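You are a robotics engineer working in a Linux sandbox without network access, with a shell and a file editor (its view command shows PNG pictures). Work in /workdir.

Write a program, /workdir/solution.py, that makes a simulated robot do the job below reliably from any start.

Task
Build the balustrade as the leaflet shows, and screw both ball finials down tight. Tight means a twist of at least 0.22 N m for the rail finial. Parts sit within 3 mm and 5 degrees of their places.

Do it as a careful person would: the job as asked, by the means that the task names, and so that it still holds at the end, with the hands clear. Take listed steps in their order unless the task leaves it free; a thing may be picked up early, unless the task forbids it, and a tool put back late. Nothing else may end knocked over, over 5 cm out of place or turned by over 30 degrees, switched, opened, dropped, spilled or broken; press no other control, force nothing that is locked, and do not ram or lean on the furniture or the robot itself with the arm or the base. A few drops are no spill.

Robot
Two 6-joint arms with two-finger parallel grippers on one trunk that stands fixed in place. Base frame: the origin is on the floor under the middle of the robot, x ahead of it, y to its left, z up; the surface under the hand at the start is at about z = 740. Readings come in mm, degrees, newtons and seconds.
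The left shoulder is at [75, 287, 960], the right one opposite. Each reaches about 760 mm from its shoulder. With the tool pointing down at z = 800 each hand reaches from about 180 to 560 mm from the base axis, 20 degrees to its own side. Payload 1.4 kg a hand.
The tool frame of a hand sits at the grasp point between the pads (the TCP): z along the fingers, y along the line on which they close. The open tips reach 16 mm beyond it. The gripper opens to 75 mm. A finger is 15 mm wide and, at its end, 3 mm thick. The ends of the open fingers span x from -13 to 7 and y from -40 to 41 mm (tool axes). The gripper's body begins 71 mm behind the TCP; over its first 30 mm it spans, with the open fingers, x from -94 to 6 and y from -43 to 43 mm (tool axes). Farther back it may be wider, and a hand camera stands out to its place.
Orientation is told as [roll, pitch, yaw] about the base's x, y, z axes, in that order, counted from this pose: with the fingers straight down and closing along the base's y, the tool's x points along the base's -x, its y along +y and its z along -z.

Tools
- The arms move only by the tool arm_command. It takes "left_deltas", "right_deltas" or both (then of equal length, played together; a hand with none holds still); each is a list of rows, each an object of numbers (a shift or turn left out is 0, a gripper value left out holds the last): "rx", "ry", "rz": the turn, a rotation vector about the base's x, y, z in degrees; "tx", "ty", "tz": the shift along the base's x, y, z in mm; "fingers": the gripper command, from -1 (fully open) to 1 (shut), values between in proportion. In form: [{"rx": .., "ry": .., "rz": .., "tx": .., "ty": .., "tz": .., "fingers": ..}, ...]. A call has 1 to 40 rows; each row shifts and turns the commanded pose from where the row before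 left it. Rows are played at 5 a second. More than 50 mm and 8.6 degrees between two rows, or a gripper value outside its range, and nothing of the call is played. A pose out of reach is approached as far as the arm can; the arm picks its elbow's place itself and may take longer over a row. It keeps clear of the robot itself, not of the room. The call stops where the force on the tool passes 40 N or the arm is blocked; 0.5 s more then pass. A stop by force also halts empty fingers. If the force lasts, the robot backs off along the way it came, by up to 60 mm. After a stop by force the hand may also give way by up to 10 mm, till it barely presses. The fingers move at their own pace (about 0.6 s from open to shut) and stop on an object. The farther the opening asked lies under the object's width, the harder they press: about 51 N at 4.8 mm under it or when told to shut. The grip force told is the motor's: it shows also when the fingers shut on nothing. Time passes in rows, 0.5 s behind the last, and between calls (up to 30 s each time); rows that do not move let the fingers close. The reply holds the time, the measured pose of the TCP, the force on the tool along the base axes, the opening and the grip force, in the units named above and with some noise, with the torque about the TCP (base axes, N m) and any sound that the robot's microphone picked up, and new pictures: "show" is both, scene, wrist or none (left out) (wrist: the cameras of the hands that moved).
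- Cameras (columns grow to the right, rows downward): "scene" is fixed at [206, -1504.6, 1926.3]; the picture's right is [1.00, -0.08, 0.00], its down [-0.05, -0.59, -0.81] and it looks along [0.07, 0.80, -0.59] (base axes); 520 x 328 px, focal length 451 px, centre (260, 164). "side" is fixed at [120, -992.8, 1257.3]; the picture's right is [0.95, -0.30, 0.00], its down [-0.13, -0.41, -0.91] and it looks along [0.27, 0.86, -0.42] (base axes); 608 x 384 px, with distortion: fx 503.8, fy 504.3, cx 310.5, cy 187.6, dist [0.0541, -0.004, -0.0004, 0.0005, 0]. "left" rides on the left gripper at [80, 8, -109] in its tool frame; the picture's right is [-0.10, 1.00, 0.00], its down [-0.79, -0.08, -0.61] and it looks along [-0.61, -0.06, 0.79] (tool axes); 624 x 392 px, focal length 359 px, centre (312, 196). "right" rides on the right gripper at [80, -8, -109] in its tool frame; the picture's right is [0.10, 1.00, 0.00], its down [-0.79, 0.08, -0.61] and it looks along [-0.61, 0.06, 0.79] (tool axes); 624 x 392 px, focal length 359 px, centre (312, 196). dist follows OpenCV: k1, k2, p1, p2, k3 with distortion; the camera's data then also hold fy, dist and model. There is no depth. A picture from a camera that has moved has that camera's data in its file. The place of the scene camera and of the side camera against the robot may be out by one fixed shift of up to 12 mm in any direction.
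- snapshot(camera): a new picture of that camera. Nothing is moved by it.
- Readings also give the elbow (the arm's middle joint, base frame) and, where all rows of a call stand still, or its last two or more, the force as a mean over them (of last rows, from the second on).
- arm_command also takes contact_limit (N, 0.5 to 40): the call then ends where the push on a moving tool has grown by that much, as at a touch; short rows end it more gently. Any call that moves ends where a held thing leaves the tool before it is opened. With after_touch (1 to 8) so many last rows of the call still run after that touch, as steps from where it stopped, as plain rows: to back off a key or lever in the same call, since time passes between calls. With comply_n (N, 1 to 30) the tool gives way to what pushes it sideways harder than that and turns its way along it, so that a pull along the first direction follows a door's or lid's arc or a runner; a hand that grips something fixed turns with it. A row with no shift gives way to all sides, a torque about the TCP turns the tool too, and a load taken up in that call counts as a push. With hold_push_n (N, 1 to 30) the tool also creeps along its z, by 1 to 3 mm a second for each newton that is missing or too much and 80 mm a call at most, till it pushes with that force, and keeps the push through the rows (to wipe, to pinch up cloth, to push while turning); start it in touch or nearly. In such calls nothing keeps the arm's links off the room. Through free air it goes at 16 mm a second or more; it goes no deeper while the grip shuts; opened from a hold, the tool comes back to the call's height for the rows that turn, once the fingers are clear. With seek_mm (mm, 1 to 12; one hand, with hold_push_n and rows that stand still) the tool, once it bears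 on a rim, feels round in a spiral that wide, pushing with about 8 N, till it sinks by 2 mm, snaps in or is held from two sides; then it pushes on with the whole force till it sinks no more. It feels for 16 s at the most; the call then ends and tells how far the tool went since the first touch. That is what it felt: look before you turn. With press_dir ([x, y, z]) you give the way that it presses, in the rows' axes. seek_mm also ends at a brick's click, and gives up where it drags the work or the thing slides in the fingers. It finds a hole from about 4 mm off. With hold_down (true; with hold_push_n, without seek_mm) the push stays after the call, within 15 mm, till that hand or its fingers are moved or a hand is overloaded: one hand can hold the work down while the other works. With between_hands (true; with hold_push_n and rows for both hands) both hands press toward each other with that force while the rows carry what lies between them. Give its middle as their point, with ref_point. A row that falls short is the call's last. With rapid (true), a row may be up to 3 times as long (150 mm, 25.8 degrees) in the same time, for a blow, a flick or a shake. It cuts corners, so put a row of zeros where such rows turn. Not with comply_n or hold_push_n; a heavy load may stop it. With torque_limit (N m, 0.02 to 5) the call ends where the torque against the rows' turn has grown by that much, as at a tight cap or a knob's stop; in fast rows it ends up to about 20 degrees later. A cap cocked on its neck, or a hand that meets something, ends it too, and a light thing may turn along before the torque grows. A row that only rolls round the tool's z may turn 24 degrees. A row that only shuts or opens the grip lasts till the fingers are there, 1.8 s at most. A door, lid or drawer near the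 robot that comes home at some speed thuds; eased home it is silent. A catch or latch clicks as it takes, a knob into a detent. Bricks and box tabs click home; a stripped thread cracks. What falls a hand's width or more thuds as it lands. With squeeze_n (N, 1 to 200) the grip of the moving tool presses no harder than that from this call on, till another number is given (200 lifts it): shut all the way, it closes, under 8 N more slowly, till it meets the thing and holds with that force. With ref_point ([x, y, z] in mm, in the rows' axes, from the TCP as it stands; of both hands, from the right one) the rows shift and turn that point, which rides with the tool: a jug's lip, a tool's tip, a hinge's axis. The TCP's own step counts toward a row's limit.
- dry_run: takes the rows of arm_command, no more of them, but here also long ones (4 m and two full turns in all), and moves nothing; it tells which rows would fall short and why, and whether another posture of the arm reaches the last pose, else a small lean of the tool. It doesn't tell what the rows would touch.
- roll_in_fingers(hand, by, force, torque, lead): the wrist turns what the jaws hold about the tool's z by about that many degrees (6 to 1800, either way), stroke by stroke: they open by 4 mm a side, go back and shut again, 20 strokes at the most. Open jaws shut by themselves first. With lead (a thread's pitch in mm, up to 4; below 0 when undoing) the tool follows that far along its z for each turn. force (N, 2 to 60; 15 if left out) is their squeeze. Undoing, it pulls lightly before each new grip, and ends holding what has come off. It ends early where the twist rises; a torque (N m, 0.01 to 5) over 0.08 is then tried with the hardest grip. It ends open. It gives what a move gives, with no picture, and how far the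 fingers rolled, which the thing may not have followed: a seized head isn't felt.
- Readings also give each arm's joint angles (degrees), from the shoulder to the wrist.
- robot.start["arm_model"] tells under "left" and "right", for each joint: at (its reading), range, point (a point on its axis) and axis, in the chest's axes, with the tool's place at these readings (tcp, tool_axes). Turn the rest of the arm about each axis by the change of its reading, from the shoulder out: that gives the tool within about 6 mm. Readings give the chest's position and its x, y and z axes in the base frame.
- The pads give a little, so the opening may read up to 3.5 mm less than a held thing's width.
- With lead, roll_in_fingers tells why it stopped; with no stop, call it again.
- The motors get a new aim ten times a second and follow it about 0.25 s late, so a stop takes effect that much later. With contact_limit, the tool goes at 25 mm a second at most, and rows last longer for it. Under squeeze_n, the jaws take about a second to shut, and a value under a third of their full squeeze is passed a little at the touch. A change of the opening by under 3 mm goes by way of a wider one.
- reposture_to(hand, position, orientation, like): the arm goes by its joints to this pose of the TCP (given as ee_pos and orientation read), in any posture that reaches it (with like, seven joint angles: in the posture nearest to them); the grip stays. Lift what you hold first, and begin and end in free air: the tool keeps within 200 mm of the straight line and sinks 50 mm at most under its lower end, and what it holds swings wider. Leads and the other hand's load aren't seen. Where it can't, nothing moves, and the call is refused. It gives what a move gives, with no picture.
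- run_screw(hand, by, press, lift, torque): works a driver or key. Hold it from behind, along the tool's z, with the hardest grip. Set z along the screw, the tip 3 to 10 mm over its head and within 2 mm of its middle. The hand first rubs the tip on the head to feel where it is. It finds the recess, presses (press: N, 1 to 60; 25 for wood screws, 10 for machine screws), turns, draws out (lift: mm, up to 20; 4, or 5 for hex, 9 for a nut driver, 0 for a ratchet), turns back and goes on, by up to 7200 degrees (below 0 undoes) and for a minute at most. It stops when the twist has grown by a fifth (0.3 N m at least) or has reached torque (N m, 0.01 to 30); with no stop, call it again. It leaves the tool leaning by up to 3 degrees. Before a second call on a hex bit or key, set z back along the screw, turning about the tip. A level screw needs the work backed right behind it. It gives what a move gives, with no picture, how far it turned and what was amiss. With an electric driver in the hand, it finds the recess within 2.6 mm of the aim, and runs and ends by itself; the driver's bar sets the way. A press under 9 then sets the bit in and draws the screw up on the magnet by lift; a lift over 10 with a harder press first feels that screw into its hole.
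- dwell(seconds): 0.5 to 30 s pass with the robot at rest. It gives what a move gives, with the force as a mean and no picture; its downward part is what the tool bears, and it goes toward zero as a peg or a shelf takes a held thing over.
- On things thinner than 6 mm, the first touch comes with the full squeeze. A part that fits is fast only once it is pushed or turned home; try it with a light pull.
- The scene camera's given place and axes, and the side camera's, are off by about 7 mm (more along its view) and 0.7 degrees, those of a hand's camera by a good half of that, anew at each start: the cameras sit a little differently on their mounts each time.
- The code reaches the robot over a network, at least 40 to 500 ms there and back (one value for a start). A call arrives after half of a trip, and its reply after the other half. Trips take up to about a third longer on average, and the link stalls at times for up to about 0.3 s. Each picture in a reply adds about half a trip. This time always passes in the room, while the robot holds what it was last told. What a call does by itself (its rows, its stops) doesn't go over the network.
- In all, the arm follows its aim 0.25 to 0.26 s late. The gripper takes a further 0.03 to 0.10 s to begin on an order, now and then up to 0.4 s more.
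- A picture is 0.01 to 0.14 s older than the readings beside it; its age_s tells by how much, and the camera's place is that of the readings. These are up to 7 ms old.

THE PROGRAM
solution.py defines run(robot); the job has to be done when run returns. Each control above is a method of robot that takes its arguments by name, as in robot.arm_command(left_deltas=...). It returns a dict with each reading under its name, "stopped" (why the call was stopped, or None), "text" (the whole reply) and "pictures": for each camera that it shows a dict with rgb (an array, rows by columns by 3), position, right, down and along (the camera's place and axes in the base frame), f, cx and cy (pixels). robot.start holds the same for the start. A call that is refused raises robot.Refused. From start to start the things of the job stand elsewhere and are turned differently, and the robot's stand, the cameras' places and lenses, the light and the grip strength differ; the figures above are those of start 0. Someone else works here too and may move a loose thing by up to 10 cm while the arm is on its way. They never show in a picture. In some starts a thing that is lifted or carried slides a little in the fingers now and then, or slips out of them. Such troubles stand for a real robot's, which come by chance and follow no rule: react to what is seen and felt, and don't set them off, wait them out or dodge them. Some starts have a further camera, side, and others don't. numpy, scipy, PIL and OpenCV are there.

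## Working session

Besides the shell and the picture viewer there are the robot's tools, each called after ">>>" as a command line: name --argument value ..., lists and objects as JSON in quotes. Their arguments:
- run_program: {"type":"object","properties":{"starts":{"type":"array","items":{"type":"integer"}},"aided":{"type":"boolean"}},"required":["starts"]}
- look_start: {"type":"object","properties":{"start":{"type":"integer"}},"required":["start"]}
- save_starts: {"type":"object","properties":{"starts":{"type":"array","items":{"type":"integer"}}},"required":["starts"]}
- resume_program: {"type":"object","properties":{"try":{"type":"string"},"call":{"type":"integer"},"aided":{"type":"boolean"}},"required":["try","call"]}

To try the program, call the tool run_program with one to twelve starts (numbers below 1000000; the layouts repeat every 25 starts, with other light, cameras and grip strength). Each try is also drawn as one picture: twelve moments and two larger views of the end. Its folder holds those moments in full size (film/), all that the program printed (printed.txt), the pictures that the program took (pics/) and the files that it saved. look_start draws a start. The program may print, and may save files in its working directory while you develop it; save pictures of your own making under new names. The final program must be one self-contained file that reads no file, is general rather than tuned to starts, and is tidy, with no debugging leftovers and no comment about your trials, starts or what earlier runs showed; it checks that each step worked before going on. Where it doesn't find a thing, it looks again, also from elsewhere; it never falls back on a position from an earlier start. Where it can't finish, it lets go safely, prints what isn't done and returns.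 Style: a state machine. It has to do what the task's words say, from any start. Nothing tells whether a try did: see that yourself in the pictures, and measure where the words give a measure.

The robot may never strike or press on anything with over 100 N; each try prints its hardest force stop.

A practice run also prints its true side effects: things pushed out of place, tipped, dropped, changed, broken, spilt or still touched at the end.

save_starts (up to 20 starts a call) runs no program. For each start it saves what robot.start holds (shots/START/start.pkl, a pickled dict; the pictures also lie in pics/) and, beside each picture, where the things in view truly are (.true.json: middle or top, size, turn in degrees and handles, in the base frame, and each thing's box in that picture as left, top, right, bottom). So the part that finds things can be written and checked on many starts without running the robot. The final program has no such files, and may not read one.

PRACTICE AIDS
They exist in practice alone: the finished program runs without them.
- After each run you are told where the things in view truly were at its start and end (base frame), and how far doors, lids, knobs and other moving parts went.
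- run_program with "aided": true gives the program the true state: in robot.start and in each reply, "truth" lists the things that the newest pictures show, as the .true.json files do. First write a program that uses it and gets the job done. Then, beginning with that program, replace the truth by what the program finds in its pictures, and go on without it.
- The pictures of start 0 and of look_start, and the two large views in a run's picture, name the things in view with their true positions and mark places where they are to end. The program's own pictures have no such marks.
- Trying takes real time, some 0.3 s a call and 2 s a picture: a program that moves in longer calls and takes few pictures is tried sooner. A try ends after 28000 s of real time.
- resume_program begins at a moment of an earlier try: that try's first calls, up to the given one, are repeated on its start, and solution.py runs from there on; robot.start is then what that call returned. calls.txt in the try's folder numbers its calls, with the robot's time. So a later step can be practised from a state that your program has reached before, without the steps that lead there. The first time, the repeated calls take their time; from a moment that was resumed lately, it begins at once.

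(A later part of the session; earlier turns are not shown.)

```bash
cd /workdir && cat src/10_geometry* src/20_kinematics* src/30_arm*
```

```text
import base64
import lzma
import struct
from contextlib import suppress
from dataclasses import dataclass, field, replace
from enum import Enum, auto

import cv2
import numpy as np
from scipy.optimize import linear_sum_assignment
from scipy.spatial import cKDTree
from scipy.spatial.transform import Rotation

cv2.setNumThreads(1)


class Trouble(Exception):
    """A step did not work; the state machine decides what to do next."""


class NoWay(Trouble):
    """No clear way was found, and nothing has moved."""


# ---------------------------------------------------------------- geometry

EX, EY, UP = np.eye(3)
FLAT = EX + EY
TABLE_Z, BOARD_Z = 740.0, 755.0
TOOL_DOWN = np.diag([-1.0, 1.0, -1.0])


def norm(v):
    return np.linalg.norm(v, axis=-1)


def unit(v):
    return v / np.maximum(norm(v), 1e-9)[..., None]


def angle_between(a, b):
    return np.degrees(np.arccos(np.clip(np.sum(unit(a) * unit(b), -1), -1, 1)))


def heading(v):
    return np.degrees(np.arctan2(v[..., 1], v[..., 0]))


def unit_at(degrees):
    return np.stack([np.cos(np.radians(degrees)), np.sin(np.radians(degrees))], -1)


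def turn(vector):
    return Rotation.from_rotvec(np.radians(vector)).as_matrix()


def turn_vector(matrix):
    return np.degrees(Rotation.from_matrix(matrix).as_rotvec())


def about(axis, degrees):
    """Turns about coordinate axis 0, 1 or 2, for any array of angles."""
    c, s = np.cos(np.radians(degrees)), np.sin(np.radians(degrees))
    i, j = (axis + 1) % 3, (axis + 2) % 3
    matrix = np.zeros(np.shape(degrees) + (3, 3))
    matrix[..., axis, axis] = 1
    matrix[..., i, i] = matrix[..., j, j] = c
    matrix[..., j, i], matrix[..., i, j] = s, -s
    return matrix


def apply(matrix, v):
    return (matrix @ np.asarray(v, float)[..., None])[..., 0]


def inverse(matrix):
    return np.swapaxes(matrix, -1, -2)


def turn_onto(axis, start=UP):
    """The smallest turn that takes one direction to another."""
    across = np.cross(start, axis)
    return turn(angle_between(start, axis) * (unit(across) if norm(across) > 1e-6 else EX))


def riding(lever):
    """How a point at the end of a lever moves as the lever's root shifts (mm) and turns (degrees)."""
    return np.c_[np.eye(3), np.radians(np.cross(lever, np.eye(3)))]


def tool_axes(azimuth, lean):
    """Fingers down, leaning so that they point ahead along the azimuth."""
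    return about(2, azimuth) @ about(1, -np.asarray(lean, float)) @ TOOL_DOWN


@dataclass
class Solid:
    """A box whose upright edges are rounded; a cylinder where the radius fills it."""
    centre: np.ndarray
    half: tuple
    radius: float = 0.0
    axes: np.ndarray = field(default_factory=lambda: np.eye(3))

    def distance(self, points):
        d = np.abs((points - self.centre) @ self.axes) - self.half
        x, y, z = d[..., 0] + self.radius, d[..., 1] + self.radius, d[..., 2]
        side = np.hypot(np.maximum(x, 0), np.maximum(y, 0)) + np.minimum(np.maximum(x, y), 0) - self.radius
        return np.hypot(np.maximum(side, 0), np.maximum(z, 0)) + np.minimum(np.maximum(side, z), 0)


def cylinder(centre, radius, height, axis=UP):
    return Solid(np.asarray(centre, float), (radius, radius, height / 2), radius, turn_onto(axis))


def clearance(balls, solids, enough=40.0):
    """Least distance to the solids for each set of balls (x, y, z, radius); capped at `enough`."""
    x, y, z, radii = np.moveaxis(balls, -1, 0).reshape(4, -1).astype(np.float32)
    least, reach = np.full(len(radii), enough, np.float32), radii + np.float32(enough)
    for solid in solids:
        middle, half = solid.centre.tolist(), (np.abs(solid.axes) @ solid.half).tolist()
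        near = np.flatnonzero(np.abs(z - middle[2]) < half[2] + reach)
        for axis, values in ((1, y), (0, x)):
            near = near[np.abs(values[near] - middle[axis]) < half[axis] + reach[near]]
        if len(near):
            least[near] = np.minimum(least[near], solid.distance(np.c_[x[near], y[near], z[near]]) - radii[near])
    return least.reshape(balls.shape[:-1]).min(-1).astype(float)


# ---------------------------------------------------------------- the arms' build

SIDES = {"left": 1, "right": -1}
JOINT_AXES = (2, 1, 1, 1, 0, 2)
LINKS = np.array([[20, 0, 0], [0, 0, 264], [245, 0, 60], [0, 0, -74], [0, 0, 0], [-44, 0, -166.3]])
JOINT_LOW = np.array([-148.0, -88, -58, -178, -88, -118])
JOINT_HIGH = np.array([148.0, 118, 85, -2, 88, 118])
# Degrees by which a joint trails its command, against its motion and one-sidedly: unloaded, and per N m of load.
FRICTION = np.array([[0.42, 0.35, 0.15, 0.74, 0.82, 0.87], [0, 0.12, 0.16, 0.47, 0.95, 0]])
SAG = np.array([[0, 0.09, -0.08, -0.06, 0.03, 0], [0, -0.02, -0.02, 0.09, -0.42, 0]])
LASH = np.array([-0.15, -0.05, -0.03, -0.06, -0.16, -0.2])
STIFFNESS = np.array([1.4, 1.4, 1.4, 0.175, 0.175, 0.175])  # N m per degree
CAMERA_AXES = Rotation.from_matrix([[-0.0974, -0.787, -0.6093], [0.9953, -0.0772, -0.0595],
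                                    [-0.0002, -0.6121, 0.7908]]).as_matrix()
CAMERA_PLACE = np.array([80.0, 7.9, -109.9])
FULL_GAP = 75.0
TRUEST_POSE = np.array([0.0, 30, -7, -23, 0, 0])            # where the tool's place is read without error

# Balls (x, y, z, radius) that fill a hand, in tool axes; a finger's y counts from its inner face.
FINGER_BALLS = np.array(
    [[x, thick / 2, z, max(thick / 2, 2.5)]
     for z, back, thick, count in [(13.5, -2, 3, 2), (8, -7, 4, 3), (1, -13, 5, 3), (-7, -17, 6, 3), (-16, -22, 8, 3),
                                   (-28, -30, 13, 3), (-42, -46, 19, 3), (-58, -94, 24, 5)]
     for x in np.linspace(back + max(thick / 2, 2.5), 7.5 - max(thick / 2, 2.5), count)])
PALM_BALLS = np.array(
    [[x, y, -78, 12] for x in (-84, -64, -44, -24, -4) for y in (-33, -11, 11, 33)]
    + [[-44, 0, z, 31] for z in (-105, -135, -165)] + [[-78, 0, -98, 20]]
    + [[x, x / 11, -123, 8] for x in (-5, 10, 25, 40, 55)] + [[87, 8, -121, 21]], float)
# The robot's shelf, trunk and shoulders, with the allowance that its own guard keeps round them.
ROBOT_BODY = [Solid(np.array([-20.0, 0, 822.5]), (183, 41.5, 436), 20, about(0, 90)), cylinder([-120, 0, 1300], 45, 800),
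              cylinder([60, 300, 945], 58, 200), cylinder([60, -300, 945], 58, 200)]


class Build:
    """One arm's kinematics, with the errors of its joint readings, its camera's mount and its stand."""

    # joint offsets, camera shift and turn, stand shift and turn, joint flex per N m, offsets that pass with the posture
    USUAL = np.r_[0, 0.05, 0.1, 0, 0, 0.5, np.zeros(10), -0.9, 0, 0, 0.04, 0.08, 0.37, 0.62, np.zeros(7)]
    SPREAD = np.r_[0.45, 0.35, 0.3, 2.7, 1.6, 2, 3, 2.2, 4, 0.3, 0.3, 0.3, 0.8, 0.8, 0.6, 0.15, 0.3, 1e-3,
                   1e-3, 0.01, 0.02, 0.08, 0.08, 1e-3, 0.09, 0.08, 0.08, 0.13, 0.13, 0.15]

    def __init__(self, side, errors=USUAL):
        self.side, self.errors, self.offsets = side, errors, errors[:6]
        mirror = np.diag([1.0, side, 1.0])
        self.camera_place = mirror @ CAMERA_PLACE + errors[6:9]
        self.camera_axes = mirror @ CAMERA_AXES @ np.diag([side, 1.0, 1.0]) @ turn(errors[9:12])
        self.root, self.root_axes = np.array([60.0, 300.0 * side, 960.0]), np.eye(3)
        ideal = self.chain(TRUEST_POSE)[0][6]
        self.root_axes = turn(errors[15:18])
        self.root = self.root + ideal - self.tool(TRUEST_POSE)[0] + errors[12:15]
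        self.offsets = errors[:6] + errors[24:]

    def chain(self, angles):
        """Places and axes of the six joints and of the tool, for true joint angles."""
        place, axes = np.broadcast_to(self.root, angles.shape[:-1] + (3,)), self.root_axes
        places, frames = [place], []
        for j in range(6):
            axes = axes @ about(JOINT_AXES[j], angles[..., j])
            place = place + axes @ LINKS[j]
            places.append(place)
            frames.append(axes)
        return places, frames + [axes @ TOOL_DOWN]

    def burden(self, joints):
        """The torque (N m) that the arm's own weight puts on each joint."""
        places, frames = self.chain(joints)
        weights = [((places[1] + places[2]) / 2, 1.47), ((places[2] + places[3]) / 2, 0.98),
                   ((places[3] + places[4]) / 2, 0.47), (places[4] - 20 * frames[4][..., 2], 0.4),
                   (places[6] + frames[6] @ [-44, 0, -100], 0.7)]
        torque = np.zeros(joints.shape)
        for j in range(1, 5):
            lever = sum(mass * (place - places[j]) for place, mass in weights[j - 1:])
            axis = frames[j][..., JOINT_AXES[j]]
            torque[..., j] = 9.81e-3 * (lever[..., 0] * axis[..., 1] - lever[..., 1] * axis[..., 0])
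        return torque

    def misreading(self, joints, way=0.0):
        """True minus read joint angles: a fixed offset, bending under the arm's weight, and backlash."""
        return self.offsets + self.errors[18:24] * self.burden(joints) + LASH * way

    def tool(self, joints, way=0.0):
        places, frames = self.chain(joints + self.misreading(joints, way))
        return places[6], frames[6]

    def camera(self, joints, way=0.0):
        place, axes = self.tool(joints, way)
        return place + axes @ self.camera_place, axes @ self.camera_axes

    def slopes(self, joints):
        """How the tool and the camera shift (mm) and turn (degrees) with each of the errors."""
        builds = [self] + [Build(self.side, self.errors + nudge) for nudge in 1e-3 * np.eye(len(self.errors))]
        place, axes = map(np.array, zip(*[build.tool(joints) for build in builds]))
        eye = place + apply(axes, [build.camera_place for build in builds])
        eye_axes = axes @ [build.camera_axes for build in builds]
        return [1e3 * np.c_[p[1:] - p[0], turn_vector(a[1:] @ a[0].T)].T for p, a in ((place, axes), (eye, eye_axes))]

    def solve(self, place, axes):
        """The joint readings that put the tool at a pose; NaN where it is out of reach."""
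        wrist = (place - 44 * axes[..., 0] - 166.3 * axes[..., 2] - self.root) @ self.root_axes
        yaw = heading(wrist)
        m = about(2, -yaw) @ self.root_axes.T @ axes @ TOOL_DOWN
        pitch = np.arctan2(m[..., 0, 2], m[..., 2, 2])
        out = np.hypot(wrist[..., 0], wrist[..., 1]) - 20 + 74 * np.sin(pitch)
        up = wrist[..., 2] + 74 * np.cos(pitch)
        span, upper, fore = np.hypot(out, up), 264.0, np.hypot(245, 60)
        with np.errstate(invalid="ignore"):
            shoulder = np.arctan2(out, up) - np.arccos((upper ** 2 + span ** 2 - fore ** 2) / (2 * upper * span))
            elbow = np.arccos((span ** 2 - upper ** 2 - fore ** 2) / (2 * upper * fore)) - np.arctan2(245, 60)
        angles = np.degrees(np.stack([np.radians(yaw), shoulder, elbow, pitch - shoulder - elbow,
                                      np.arcsin(np.clip(-m[..., 1, 2], -1, 1)),
                                      np.arctan2(m[..., 1, 0], m[..., 1, 1])], -1))
        return angles - self.misreading(angles)

    def jacobian(self, joints):
        """Tool motion (m and rad) per radian of each joint."""
        places, frames = self.chain(joints)
        axes = np.array([frames[j][:, JOINT_AXES[j]] for j in range(6)])
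        return np.vstack([np.cross(axes, places[6] - np.array(places[:6])).T / 1000, axes.T])

    def balls(self, joints, gap, load=()):
        """Balls that fill the hand, its load and the arm, for each row of joints; the fingers come first."""
        places, frames = self.chain(joints + self.misreading(joints))
        finger = FINGER_BALLS + [0, gap / 2, 0, 0]
        hand = np.vstack([finger, finger * [1, -1, 1, 1], PALM_BALLS * [1, self.side, 1, 1], np.reshape(load, (-1, 4))])
        arm = [(places[4] + 55 * frames[3][..., 0], 38), (places[4] + 30 * frames[3][..., 2], 36), (places[3], 40)]
        arm += [(places[3] + share * (places[2] - places[3]), 38) for share in (0.2, 0.4, 0.6, 0.8, 1.0)]
        centres = np.concatenate([places[6][:, None] + hand[:, :3] @ inverse(frames[6]),
                                  np.stack([centre for centre, _ in arm], 1)], 1)
        radii = np.r_[hand[:, 3], [radius for _, radius in arm]]
        return np.concatenate([centres, np.broadcast_to(radii[:, None], centres.shape[:2] + (1,))], -1)


def joint_room(joints):
    """Degrees to the nearest end of a joint's range; negative out of reach."""
    return np.nan_to_num(np.minimum(joints - JOINT_LOW, JOINT_HIGH - joints).min(-1), nan=-99.0)


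IDEAL = {name: Build(side, 0 * Build.USUAL) for name, side in SIDES.items()}


def read_joints(reply, name):
    """Joint readings in this program's convention, sharpened by the finer reading of the tool's place."""
    q, side = reply[name + "_joint angles"], SIDES[name]
    joints = np.array([-side * q[0], q[1], q[3] - 90, q[4] - 90, side * (q[5] - 90), side * q[6]])
    jacobian = IDEAL[name].jacobian(joints)[:3] * np.radians(1000)
    miss = reply[name + "_ee_pos"] - IDEAL[name].tool(joints)[0]
    return joints + jacobian.T @ np.linalg.solve(jacobian @ jacobian.T + 9 * np.eye(3), miss)


# ---------------------------------------------------------------- moving an arm

RANDOM = np.random.default_rng(0)
OPEN, SHUT = -1.0, 1.0


def fingers_for(gap):
    return float(np.clip(1 - 2 * gap / FULL_GAP, OPEN, SHUT))


@dataclass(eq=False)
class View:
    """A hand camera's picture, with the joint readings it was taken at."""
    arm: "Arm"
    rgb: np.ndarray
    focal: float
    joints: np.ndarray
    way: np.ndarray
    surfaces: np.ndarray = None
    slopes: dict = None

    def camera(self):
        return self.arm.build.camera(self.joints, self.way)

    def lens(self, shrink=1):
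        rows, columns = np.array(self.rgb.shape[:2]) / shrink
        return np.array([[self.focal / shrink, 0, (columns - 1) / 2], [0, self.focal / shrink, (rows - 1) / 2], [0, 0, 1]])

    def shows(self, ray, margin):
        """Whether a direction in the camera's axes lies in the picture, by this many pixels."""
        return (np.abs(ray[:2]) * self.focal < (self.lens()[:2, 2] - margin) * ray[2]).all()

    def bareness(self):
        """For each cell of the picture, how surely it shows the bench or its furniture."""
        return self.surfaces[..., 1:5].sum(2)

    def bare_at(self, point):
        """Whether the picture shows nothing but bench where a thing at this point would appear."""
        place, axes = self.camera()
        seen = (point - place) @ axes
        pixels = (seen + 4 * np.vstack([EX, EY, -EX, -EY])) @ self.lens(4).T
        cells = np.clip(np.round(pixels[:, 1::-1] / pixels[:, 2:]), 0, np.array(self.surfaces.shape[:2]) - 1)
        return self.shows(seen, 15) and self.bareness()[tuple(cells.astype(int).T)].min() > 0.7


class Arm:
    """Plans in joint space, and leads the soft joints by as much as their friction holds them back."""

    def __init__(self, robot, name):
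        self.robot, self.name, self.build = robot, name, Build(SIDES[name])
        self.other = None
        self.held = None        # the part in the fingers, in tool axes
        self.weight = 0.0       # N that the arm bears of it
        self.shunned = []       # postures in which something has gone wrong
        self.way, self.trim = np.zeros(6), np.zeros(6)
        self.read(robot.start)
        self.command, self.goal = self.joints.copy(), self.joints.copy()

    def read(self, reply):
        self.joints, self.gap = read_joints(reply, self.name), reply[self.name + "_finger_gap"]

    def note(self, reply):
        self.read(reply)
        self.other.read(reply)
        return reply

    def load(self):
        return self.held.balls() if self.held else ()

    def leaning(self):
        """The side of its backlash on which each joint rests."""
        return np.clip((self.command - self.joints) / 0.5, -1, 1)

    def pose(self):
        return self.build.tool(self.joints, self.leaning())

    def aimed_pose(self):
        return self.build.tool(self.goal)

    def picture(self):
        shot = self.play([self.command], show="wrist")["pictures"][self.name]
        return View(self, shot["rgb"], shot["f"], self.joints, self.leaning())

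    def anchor(self):
        """Commands the pose the arm is in, after a call that left the commanded pose unknown."""
        place, axes = IDEAL[self.name].tool(self.joints)
        self.command, self.goal, self.trim = self.joints.copy(), self.joints.copy(), np.zeros(6)
        with suppress(self.robot.Refused):
            self.note(self.robot.reposture_to(
                hand=self.name, position=place.tolist(),
                orientation=Rotation.from_matrix(axes @ TOOL_DOWN).as_euler("xyz", degrees=True).tolist()))

    def play(self, commands, fingers=None, rest=0, **options):
        """Sends joint commands as rows of tool motion."""
        path = np.vstack([self.command, commands])
        places, axes = IDEAL[self.name].tool(path)
        counts = 1 + np.maximum(norm(np.diff(places, axis=0)) / 46, norm(turn_vector(axes[1:] @ inverse(axes[:-1]))) / 8)
        path = np.vstack([path[0]] + [np.linspace(a, b, int(n) + 1)[1:] for a, b, n in zip(path, path[1:], counts)])
        path = np.vstack([path] + [path[-1]] * rest)
        places, axes = IDEAL[self.name].tool(path)
        steps = np.c_[np.diff(places, axis=0), turn_vector(axes[1:] @ inverse(axes[:-1]))]
        rows = [dict(zip(("tx", "ty", "tz", "rx", "ry", "rz"), step)) for step in steps.tolist()]
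        if fingers is not None:
            rows[0]["fingers"] = float(fingers)
        for first in range(0, len(rows), 40):
            reply = self.note(self.robot.arm_command(**{self.name + "_deltas": rows[first:first + 40]}, **options))
            self.command = path[min(first + 40, len(rows))]
            if reply["stopped"] or "out of reach" in reply["text"]:
                self.shunned.append(self.goal)
                self.anchor()
                raise Trouble(f"the {self.name} arm was held up: {reply['stopped'] or 'out of reach'}")
        return reply

    def follow(self, goals, push=0.0, **options):
        """Takes the joints through these readings; `push` is a force (N) for the tool to press with."""
        if joint_room(goals).min() < -2:
            raise NoWay(f"the {self.name} arm cannot go that way")
        force, commands = push + self.weight * UP, []
        for goal, burden in zip(goals, self.build.burden(goals)):
            self.way = np.where(np.abs(goal - self.goal) > 0.03, np.sign(goal - self.goal), self.way)
            self.goal = goal
            extra = self.build.jacobian(goal)[:3].T @ force / STIFFNESS if force.any() else 0
            lag = (FRICTION[0] + FRICTION[1] * np.abs(burden)) * self.way + SAG[0] + SAG[1] * burden
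            commands.append(goal + lag + self.trim + extra)
        return self.play(np.clip(commands, JOINT_LOW - [0, 0, 6, 0, 0, 0], JOINT_HIGH), **options)

    def slide(self, place, axes=None, step=12.0, **options):
        """A straight move of the tool, `step` mm a row."""
        start, start_axes = self.aimed_pose()
        twist = np.zeros(3) if axes is None else turn_vector(axes @ start_axes.T)
        shares = np.linspace(0, 1, 2 + int(max(norm(place - start) / step, norm(twist) / 4)))[1:, None]
        return self.follow(self.build.solve(start + shares * (place - start), turn(shares * twist) @ start_axes), **options)

    def settle(self, place, axes, back, tolerance=1.0, tries=4):
        """Comes in from `back` again and again, with the command trimmed each time, until the tool rests on the spot."""
        goal = self.build.solve(place, axes)
        run_up = goal - self.build.solve(place + back, axes)
        way = np.where(run_up < 0, -1.0, 1.0)
        swing = way * np.maximum(0.8 - np.abs(run_up), 0)
        path = (goal - np.outer([1, 1, 1, 0.75, 0.5, 0.25, 0.1, 0], run_up)
                - np.outer([0, 1, 1, 0.5, 0, 0, 0, 0], swing))
        along = unit(back)
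        for attempt in range(tries):
            self.follow(path, rest=1)
            miss = self.pose()[0] - place
            if norm(miss - miss @ along * along) < tolerance and abs(miss @ along) < 2 * tolerance:
                break
            if attempt + 1 < tries:
                self.trim = np.clip(self.trim + (0.7 if attempt == 0 else 0.5) * self.shortfall(), -5, 5)
        return miss

    def compliance(self):
        """By how many mm the tool gives way to each newton."""
        jacobian = self.build.jacobian(self.joints)[:3]
        return np.radians(1000) * jacobian / STIFFNESS @ jacobian.T

    def shortfall(self):
        return self.goal - self.joints - LASH * self.leaning()

    def grip(self, fingers, **options):
        self.play([self.command], fingers=fingers, **options)
        return self.gap

    def open_to(self, gap):
        return self.grip(fingers_for(gap))

    def relax(self, **options):
        """Takes the pose that the arm is in as its goal, so that it presses on nothing."""
        self.way, self.trim = np.zeros(6), np.zeros(6)
        self.goal = self.joints.copy()
        self.follow(self.goal[None], **options)

    def body(self):
        """Balls that fill this arm as it stands, from the shoulder on."""
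        upper = np.linspace(*self.build.chain(self.joints)[0][1:3], 5)[:-1]
        return np.vstack([np.c_[upper, np.full(4, 40)], self.build.balls(self.joints[None], self.gap, self.load())[0]])

    def room(self, joints, solids, gap=None):
        """Clearance of the arm from the solids, the robot's body and the other arm, for each row of joints."""
        gap = self.gap if gap is None else gap
        balls = self.build.balls(joints, gap, self.load())
        return np.min([clearance(balls, solids), self.room_from_robot(joints, balls, gap), self.room_from_other(balls)], 0)

    def room_from_robot(self, joints, balls, gap):
        """Clearance from the robot's body and the other upper arm, by the raw readings that the robot's guard goes by."""
        guarded = ROBOT_BODY + [cylinder(self.other.build.root + 150 * UP, 62, 300)]
        least = clearance(balls, guarded, 45)
        near = least < 45
        least[near] = clearance(IDEAL[self.name].balls(joints[near], gap, self.load()), guarded, 45)
        return least

    def room_from_other(self, balls):
        least, theirs = np.full(len(balls), 100.0), self.other.body()
        near = np.flatnonzero((norm(balls[:, -8:, None, :3] - theirs[-8:, :3]).min((1, 2)) < 520))
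        for size in np.unique(np.ceil(theirs[:, 3] / 14)) if len(near) else ():
            group = theirs[np.ceil(theirs[:, 3] / 14) == size]
            apart = cKDTree(group[:, :3]).query(balls[near, :, :3], distance_upper_bound=150)[0]
            least[near] = np.minimum(least[near], (apart - balls[near, :, 3]).min(1) - group[:, 3].max() - 18)
        return least

    def travel(self, goal, solids, margin=25.0, gap=None, **options):
        """Moves through free air to a goal in joint space, along the shortest clear curve of many tried."""
        if joint_room(goal) < 0:
            raise NoWay(f"the {self.name} arm does not reach there")
        start, count = self.goal, 900
        options["fingers"] = None if gap is None else fingers_for(gap)
        s = np.linspace(0, 1, 41)[:, None]
        weights = np.c_[(1 - s) ** 3, 3 * s * (1 - s) ** 2, 3 * s * s * (1 - s), s ** 3]
        bend = (RANDOM.normal(size=(count, 1, 6)) + 0.7 * RANDOM.normal(size=(count, 2, 6))) * [14, 18, 18, 22, 18, 24]
        bend = (bend + [0, -14, -16, 10, 0, 0]) * np.linspace(0, 1.8, count)[:, None, None]
        shares = RANDOM.uniform([-0.1, 0.5], [0.5, 1.1], (count, 2))[..., None]
        shares[0, :, 0] = 1 / 3, 2 / 3
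        inner = np.clip(start + shares * (goal - start) + bend, JOINT_LOW + 2, JOINT_HIGH - 2)
        curves = weights @ np.concatenate([np.tile(start, (count, 1, 1)), inner, np.tile(goal, (count, 1, 1))], 1)
        ends = self.room(np.array([start, goal]), solids, gap) - 1
        for batch in np.split(curves, [1, 10] + list(range(40, count, 60))):
            places = self.build.chain(batch)[0][6]
            gone = np.c_[np.zeros(len(batch)), np.cumsum(norm(np.diff(places, axis=1)), axis=1)]
            needed = np.minimum(margin, np.minimum(ends[0] + 0.25 * gone, ends[1] + 0.25 * (gone[:, -1:] - gone)))
            clear = (self.room(batch.reshape(-1, 6), solids, gap).reshape(gone.shape) >= needed).all(1)
            if clear.any():
                return self.run_along(batch[np.argmin(np.where(clear, gone[:, -1], np.inf))], **options)
        raise NoWay(f"the {self.name} arm finds no clear way")

    def run_along(self, curve, **options):
        places, axes = self.build.tool(curve)
        rows = np.max([norm(np.diff(places, axis=0)) / 42, norm(turn_vector(axes[1:] @ inverse(axes[:-1]))) / 7.3,
                       np.abs(np.diff(curve, axis=0)).max(1) / 8], axis=0)
        rows *= 1 + np.maximum(-38 - curve[1:, 2], 0) / 14     # a stretched elbow magnifies the force reading
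        rows = np.r_[0, np.cumsum(rows + 1e-6)]
        t = np.linspace(0, 1, int(1.2 * rows[-1]) + 3)[1:]
        eased = (0.6 * t + 0.4 * t * t * (3 - 2 * t)) * rows[-1]
        self.trim = np.zeros(6)
        self.follow(np.column_stack([np.interp(eased, rows, joint) for joint in curve.T]), **options)
        if norm(self.pose()[0] - places[-1]) > 25:
            self.shunned.append(self.goal)
            self.relax()
            raise Trouble(f"something is in the {self.name} arm's way")

    def viewpoints(self, target, distances, spots, solids, margin=25.0):
        """Clear poses from which the camera has the target at one of these spots (tangents off its axis)."""
        radial = heading(target - self.build.root)
        azimuth, lean, distance, spot = (grid.ravel() for grid in np.meshgrid(
            radial + np.arange(-100, 101, 12.5), np.arange(-20, 71, 10), distances, np.arange(len(spots))))
        axes = tool_axes(azimuth, lean)
        sight = apply(axes @ self.build.camera_axes, unit(np.c_[spots, np.ones(len(spots))])[spot])
        eye = target - sight * distance[:, None]
        joints = self.build.solve(eye - axes @ self.build.camera_place, axes)
        keep = np.flatnonzero(joint_room(joints) > 5)
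        keep = keep[self.room(joints[keep], solids, 0) > margin]
        return joints[keep], eye[keep]
```

```bash
cd /workdir && cat src/40_parts* src/50_eye*
```

```text
# ---------------------------------------------------------------- the parts and their seats

@dataclass(frozen=True)
class Shape:
    count: int
    radius: float       # half the width at which it is gripped
    height: float
    holds: tuple        # heights over its middle at which the fingers may take it
    reversible: bool    # fits either way up
    weight: float       # N


SHAPES = {
    "cover": Shape(2, 25.0, 18, (-0.5,), False, 0.5),
    "rod": Shape(3, 6.0, 164, (-30, -15, 0, 20, 45), True, 0.5),
    "sleeve": Shape(2, 11.5, 46, (0, 12), True, 0.3),
    "cup": Shape(1, 19.0, 30, (-5, -2), False, 0.5),
    "urn": Shape(1, 23.0, 62, (4.5,), False, 1.0),
    "bead": Shape(2, 19.5, 33, (0,), True, 0.5),
    "rail": Shape(1, 18.0, 18, (1, 4), False, 5.0),
    "collar": Shape(2, 17.5, 12, (2.5,), True, 0.3),
    "finial": Shape(2, 17.7, 46, (5.3,), False, 0.8),
}
ROUND_KINDS = ("cover", "sleeve", "cup", "bead", "urn", "collar", "finial")
POST_X, HOLE_X, RAIL_LENGTH = 125.0, 60.0, 304.0
BEAM_TOP, ROD_TOP, SHOULDER, STUD_TOP = 40.0, 179.0, 170.0, 209.0    # over the table
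BASE_KINDS = ("hole", "shoulder", "stud")
BASE_FEATURES = ([("hole", np.array([x, 0, BEAM_TOP])) for x in (-HOLE_X, 0, HOLE_X)]
                 + [(kind, np.array([x, 0, z])) for kind, z in (("shoulder", SHOULDER - 3), ("stud", STUD_TOP))
                    for x in (-POST_X, POST_X)])


@dataclass(eq=False)
class Seat:
    """A part's place: how far along the base, and how high its middle, over the table."""
    step: int
    kind: str
    x: float
    z: float
    top: float              # the part has to come in from over this height
    tried: bool = False     # a part has been brought to it
    filled: bool = False
    tight: bool = False

    @property
    def hover(self):
        """Height of the part's middle while it waits to go in."""
        return self.top + SHAPES[self.kind].height / 2 + 22

    @property
    def entry(self):
        """Height of the part's middle as it meets the close fit."""
        return (SHOULDER if self.kind == "cover" else self.top) + SHAPES[self.kind].height / 2


def leaflet_seats():
    posts, outer = (-POST_X, POST_X), (-HOLE_X, HOLE_X)
    return ([Seat(2, "cover", x, 49, STUD_TOP) for x in posts]
            + [Seat(3, "rod", x, ROD_TOP - 82, BEAM_TOP) for x in (0, *outer)]
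            + [Seat(4, "cup", 0, 55, ROD_TOP)] + [Seat(4, "sleeve", x, 63, ROD_TOP) for x in outer]
            + [Seat(5, "urn", 0, 101, ROD_TOP)] + [Seat(5, "bead", x, 102.5, ROD_TOP) for x in outer]
            + [Seat(6, "rail", 0, 179, STUD_TOP)]
            + [Seat(7, "collar", x, 194, STUD_TOP) for x in posts]
            + [Seat(8, "finial", x, 223, STUD_TOP) for x in posts])


@dataclass(eq=False)
class Part:
    """A part at a pose: z runs along its bore, and x along the rail."""
    kind: str
    centre: np.ndarray
    axes: np.ndarray
    marks: tuple = ()

    @property
    def shape(self):
        return SHAPES[self.kind]

    @property
    def tilt(self):
        return angle_between(self.axes[:, 2], UP)

    def turned(self, matrix):
        return replace(self, axes=self.axes @ matrix)

    def landmarks(self):
        """What the eye sees of it: kind, place and axis of each feature."""
        x, _, z = self.axes.T
        if self.kind == "rod":
            return [("tip", self.centre + end * self.shape.height / 2 * z, end * z) for end in (1, -1)]
        if self.kind == "rail":
            return [("eye", self.centre + end * POST_X * x + self.shape.height / 2 * z, -end * x) for end in (-1, 1)]
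        return [(self.kind, self.centre, z)]

    def solid(self):
        shape = self.shape
        if self.kind == "rail":
            return Solid(self.centre, (RAIL_LENGTH / 2, shape.radius, shape.height / 2), 0, self.axes)
        return Solid(self.centre, (shape.radius, shape.radius, shape.height / 2), shape.radius, self.axes)

    def balls(self):
        """Balls that roughly fill it."""
        shape = self.shape
        if self.kind == "rail":
            inside, radius = [[x, y, 0] for x in np.linspace(-143, 143, 14) for y in (-9, 9)], 11
        elif shape.height > 1.5 * shape.radius:
            radius, end = shape.radius, max(shape.height / 2 - shape.radius, 0)
            inside = np.outer(np.linspace(-end, end, 2 + int(end / 7)), UP)
        else:
            radius = shape.height / 2
            inside = about(2, np.arange(0, 360, 45)) @ [shape.radius - radius, 0, 0]
        return np.c_[self.centre + inside @ self.axes.T, np.full(len(inside), radius)]


@dataclass
class Base:
    """The balustrade's base, standing at x, y and turned by yaw."""
    pose: np.ndarray

    @property
    def axes(self):
        return about(2, self.pose[2])

    def point(self, x, z):
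        return np.r_[self.pose[:2], TABLE_Z] + self.axes @ [x, 0, z]

    def seated(self, seat):
        return Part(seat.kind, self.point(seat.x, seat.z), self.axes)

    def footing(self):
        return ([Solid(self.point(0, 24), (158, 27, 16), 0, self.axes)]
                + [Solid(self.point(x, 4), (32, 65, 4), 0, self.axes) for x in (-POST_X, POST_X)])

    def posts(self):
        return [cylinder(self.point(x, top / 2), radius, top)
                for x in (-POST_X, POST_X) for radius, top in ((12, SHOULDER), (4.5, STUD_TOP))]


# ---------------------------------------------------------------- finding things in a picture

SURFACES = ("other", "table", "board", "rest", "holder", "leaflet", "frame")
# What can be sighted, with the half size (mm) to which its crop is scaled. A tip is a rod's end, an eye a rail's hole.
SPANS = {"cover": 26, "sleeve": 25, "cup": 24, "bead": 21, "urn": 31, "collar": 19, "finial": 24,
         "tip": 15, "stud": 14, "shoulder": 20, "hole": 14, "eye": 21}
SHEET, SHEET_FOCAL = (368, 544), 359.4     # the finder sees each picture in stereographic projection


@dataclass(eq=False)
class Sighting:
    """A round part's middle, or a feature of a rod, the base or the rail, in the camera's axes."""
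    kind: str
    ray: np.ndarray
    distance: float
    blur: float         # likely error, as a share of the thing's span
    axis: np.ndarray
    sense: float        # how surely the axis points to the part's top
    quality: float


def fold(x, n=2):
    count, rows, columns, _ = x.shape
    return x.reshape(count, rows // n, n, columns // n, n, -1).swapaxes(2, 3).reshape(count, rows // n, columns // n, -1)


def unfold(x):
    count, rows, columns, _ = x.shape
    return x.reshape(count, rows, columns, 2, 2, -1).swapaxes(2, 3).reshape(count, 2 * rows, 2 * columns, -1)


def encode(pictures, n):
    """Log brightness and coarser hue, in cells of n x n pixels."""
    light = np.log(pictures + np.float32(12)) - np.float32(4.5)
    grey = fold(light @ np.full((3, 1), 1 / 3, np.float32), n)
    hue = fold(light) @ np.tile(np.float32([[2.5, -3], [0, 6], [-2.5, -3]]) / 4, (4, 1)) - np.float32([0.8, 0])
    return np.concatenate([3 * grey - 2.3 * grey.mean(3, keepdims=True), fold(hue, n // 2)], 3)


def softmax(x):
    odds = np.exp(x - x.max(-1, keepdims=True))
    return odds / odds.sum(-1, keepdims=True)


def sheet_grid(step):
    rows, columns = (np.arange((step - 1) / 2, size, step) - (size - 1) / 2 for size in SHEET)
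    return np.stack(np.meshgrid(columns, rows), -1)


def sheet_rays(spots):
    spots = spots / (2 * SHEET_FOCAL)
    return unit(np.concatenate([2 * spots, 1 - np.sum(spots ** 2, -1, keepdims=True)], -1))


def unpack_weights(name):
    """A net's layers by name: weights (taps, inputs, outputs) and biases."""
    data, layers, at = lzma.decompress(base64.b85decode("".join(WEIGHTS[name].split()))), {}, 0
    while at < len(data):
        label, *shape, step = struct.unpack_from("<8s3Hf", data, at)
        biases = np.frombuffer(data, np.float32, shape[2], at + 18)
        steps = np.frombuffer(data, np.int8, np.prod(shape), at + 18 + biases.nbytes)
        layers[label.decode().strip()] = steps.reshape(shape) * np.float32(step), biases
        at += 18 + biases.nbytes + steps.nbytes
    return layers


class Net:
    def __init__(self, name):
        self.layers = unpack_weights(name)

    def layer(self, name, x, stretch=1):
        weights, bias = self.layers[name]
        if len(weights) == 1:
            return x @ weights[0] + bias
        _, rows, columns, _ = x.shape
        x = np.pad(x, ((0, 0), (stretch, stretch), (stretch, stretch), (0, 0)))
        return sum((x[:, tap // 3 * stretch:, tap % 3 * stretch:][:, :rows, :columns] @ weights[tap]
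                    for tap in range(9)), bias)

    def rectified(self, name, x, stretch=1):
        return self.layer(name, np.maximum(x, 0), stretch)

    def block(self, name, x, stretch=1):
        return x + self.rectified(name + "2", self.rectified(name + "1", x, stretch), stretch)


class Finder(Net):
    """For each cell of 4 x 4 pixels: what it shows, and the middle and size of the thing that it belongs to."""

    def __call__(self, picture):
        fine = self.block("a", self.layer("stem", encode(picture[None], 4)))
        middle = self.block("b", self.layer("down1", fold(fine)))
        coarse = self.block("d", self.block("c", self.layer("down2", fold(middle))), 2)
        middle = self.block("e", middle + unfold(self.layer("up2", coarse)))
        answer = self.layer("out", self.block("f", fine + unfold(self.layer("up1", middle))))[0]
        return softmax(answer[..., :13]), 16 * answer[..., 13:15], 24 * np.exp(answer[..., 15])


class Gauge(Net):
    """For each crop of 48 x 48 pixels: kind, shift of the middle, blur, size and axis of the thing in it."""

    def __call__(self, crops):
        x = self.rectified("a", self.layer("stem", encode(crops, 2)))
        x = self.block("c", self.layer("down2", fold(self.block("b", self.rectified("down1", fold(x))))))
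        x = self.block("d", self.layer("gather", fold(self.rectified("down3", fold(x)), 3)))
        x = self.layer("out", x)[:, 0, 0]
        return (softmax(x[:, :13]), 0.2 * x[:, 13:15], 0.05 * np.exp(np.clip(x[:, 15], -2, 3)), 0.2 * x[:, 16],
                0.5 * x[:, 17:23][:, [[0, 3, 4], [3, 1, 5], [4, 5, 2]]], 0.5 * x[:, 23:26])


class Eye:
    """The finder proposes things; the gauge homes in on each, in crops that stand upright."""

    def __init__(self):
        self.finder, self.gauge = Finder("finder"), Gauge("gauge")
        rays = sheet_rays(sheet_grid(1))
        self.tangents = (rays[..., :2] / rays[..., 2:]).astype(np.float32)

    def candidates(self, view):
        """Rays and angular sizes of likely things. The view keeps the map of surfaces."""
        source = self.tangents * np.float32(view.focal) + view.lens()[:2, 2].astype(np.float32)
        odds, shifts, sizes = self.finder(cv2.remap(view.rgb, source, None, cv2.INTER_LINEAR))
        rays = unit(np.dstack([*np.meshgrid(*(np.arange(n // 4) for n in view.rgb.shape[1::-1])),
                               np.ones(np.array(view.rgb.shape[:2]) // 4)]) @ np.linalg.inv(view.lens(4)).T)
        cells = (2 * SHEET_FOCAL * rays[..., :2] / (1 + rays[..., 2:]) + np.array(SHEET[::-1]) / 2) / 4 - 0.5
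        view.surfaces = cv2.remap(odds, cells.astype(np.float32), None, cv2.INTER_LINEAR,
                                  borderMode=cv2.BORDER_REPLICATE)[..., :len(SURFACES)]
        shares = odds[..., len(SURFACES):].sum(2)
        voters = shares > 0.3
        spots, sizes, shares = (sheet_grid(4) + shifts)[voters], sizes[voters], shares[voters]
        groups, found = cKDTree(spots).query_ball_point(spots, 2 + 0.35 * sizes), []
        free = np.ones(len(spots), bool)
        for first in np.argsort([-shares[group].sum() for group in groups]):
            group = groups[first]
            if free[first] and shares[group].sum() > 1 + sizes[first] ** 2 / 400:
                spot, size = np.average(spots[group], 0, shares[group]), np.median(sizes[group])
                free &= norm(spots - spot) > 0.7 * size
                ray = sheet_rays(spot)
                found.append((ray, size * (1 + ray[2]) / (2 * SHEET_FOCAL)))
        return found[:40]

    def measure(self, view, rays, sizes, up, mirror):
        """One pass of the gauge; all that it tells is turned into the camera's axes."""
        right = unit(np.cross(1e-4 * EX - up, rays))
        frames = np.stack([mirror * right, np.cross(rays, right), rays], 2)
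        crops = []
        for frame, pitch in zip(frames, sizes / 34):
            warp = view.lens() @ frame @ [[pitch, 0, -47.5 * pitch], [0, pitch, -47.5 * pitch], [0, 0, 1]]
            crop = cv2.warpPerspective(view.rgb, warp, (96, 96), flags=cv2.WARP_INVERSE_MAP | cv2.INTER_LINEAR)
            crops.append(cv2.GaussianBlur(cv2.resize(crop, (48, 48), interpolation=cv2.INTER_AREA), (3, 3), 0.4))
        odds, shifts, blurs, growth, spreads, tops = self.gauge(np.array(crops))
        rays = unit(apply(frames, np.c_[shifts * sizes[:, None], np.ones(len(rays))]))
        return rays, sizes * np.exp(np.clip(growth, -0.5, 0.5)), odds, blurs, frames @ spreads @ inverse(frames), apply(frames, tops)

    def read(self, view, up, expected=()):
        """The sightings in a view; `expected` adds candidates where things are thought to be."""
        candidates = self.candidates(view) + list(expected)
        if not candidates:
            return []
        rays, sizes = map(np.array, zip(*candidates))
        for mirror in (1, -1):
            rays, sizes, odds, *_ = self.measure(view, rays, sizes, up, mirror)
            keep = []
            for i in np.argsort(odds[:, 0]):
                if odds[i, 0] < 0.9 and all(norm(rays[keep] - rays[i]) > 0.15 * sizes[i]):
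                    keep.append(i)
            if not keep:
                return []
            rays, sizes = rays[keep], sizes[keep]
        passes = [self.measure(view, rays, sizes, up, mirror) for mirror in (1, -1)]
        found = []
        for before, ray, size, odds, blur, spread, top in zip(rays, *(np.mean(pair, 0) for pair in zip(*passes))):
            kind = list(SPANS)[odds[1:].argmax()]
            blur = np.hypot(blur, norm(ray - before) / size / 2)
            axis = np.linalg.eigh(spread)[1][:, 2]
            quality = odds[1:].max() * min(1.0, 0.07 / blur) * min(1.0, size * view.focal / 12)
            found.append(Sighting(kind, unit(ray), SPANS[kind] / size, blur,
                                  axis * np.copysign(1, axis @ top), abs(axis @ top), quality))
        found.sort(key=lambda sighting: -sighting.quality)
        return [s for i, s in enumerate(found) if s.quality > 0.3 and view.shows(s.ray, -5) and not any(
            norm(s.ray - better.ray) * s.distance < (0.6 if better.kind == s.kind else 0.2) * SPANS[s.kind]
            for better in found[:i])]
```

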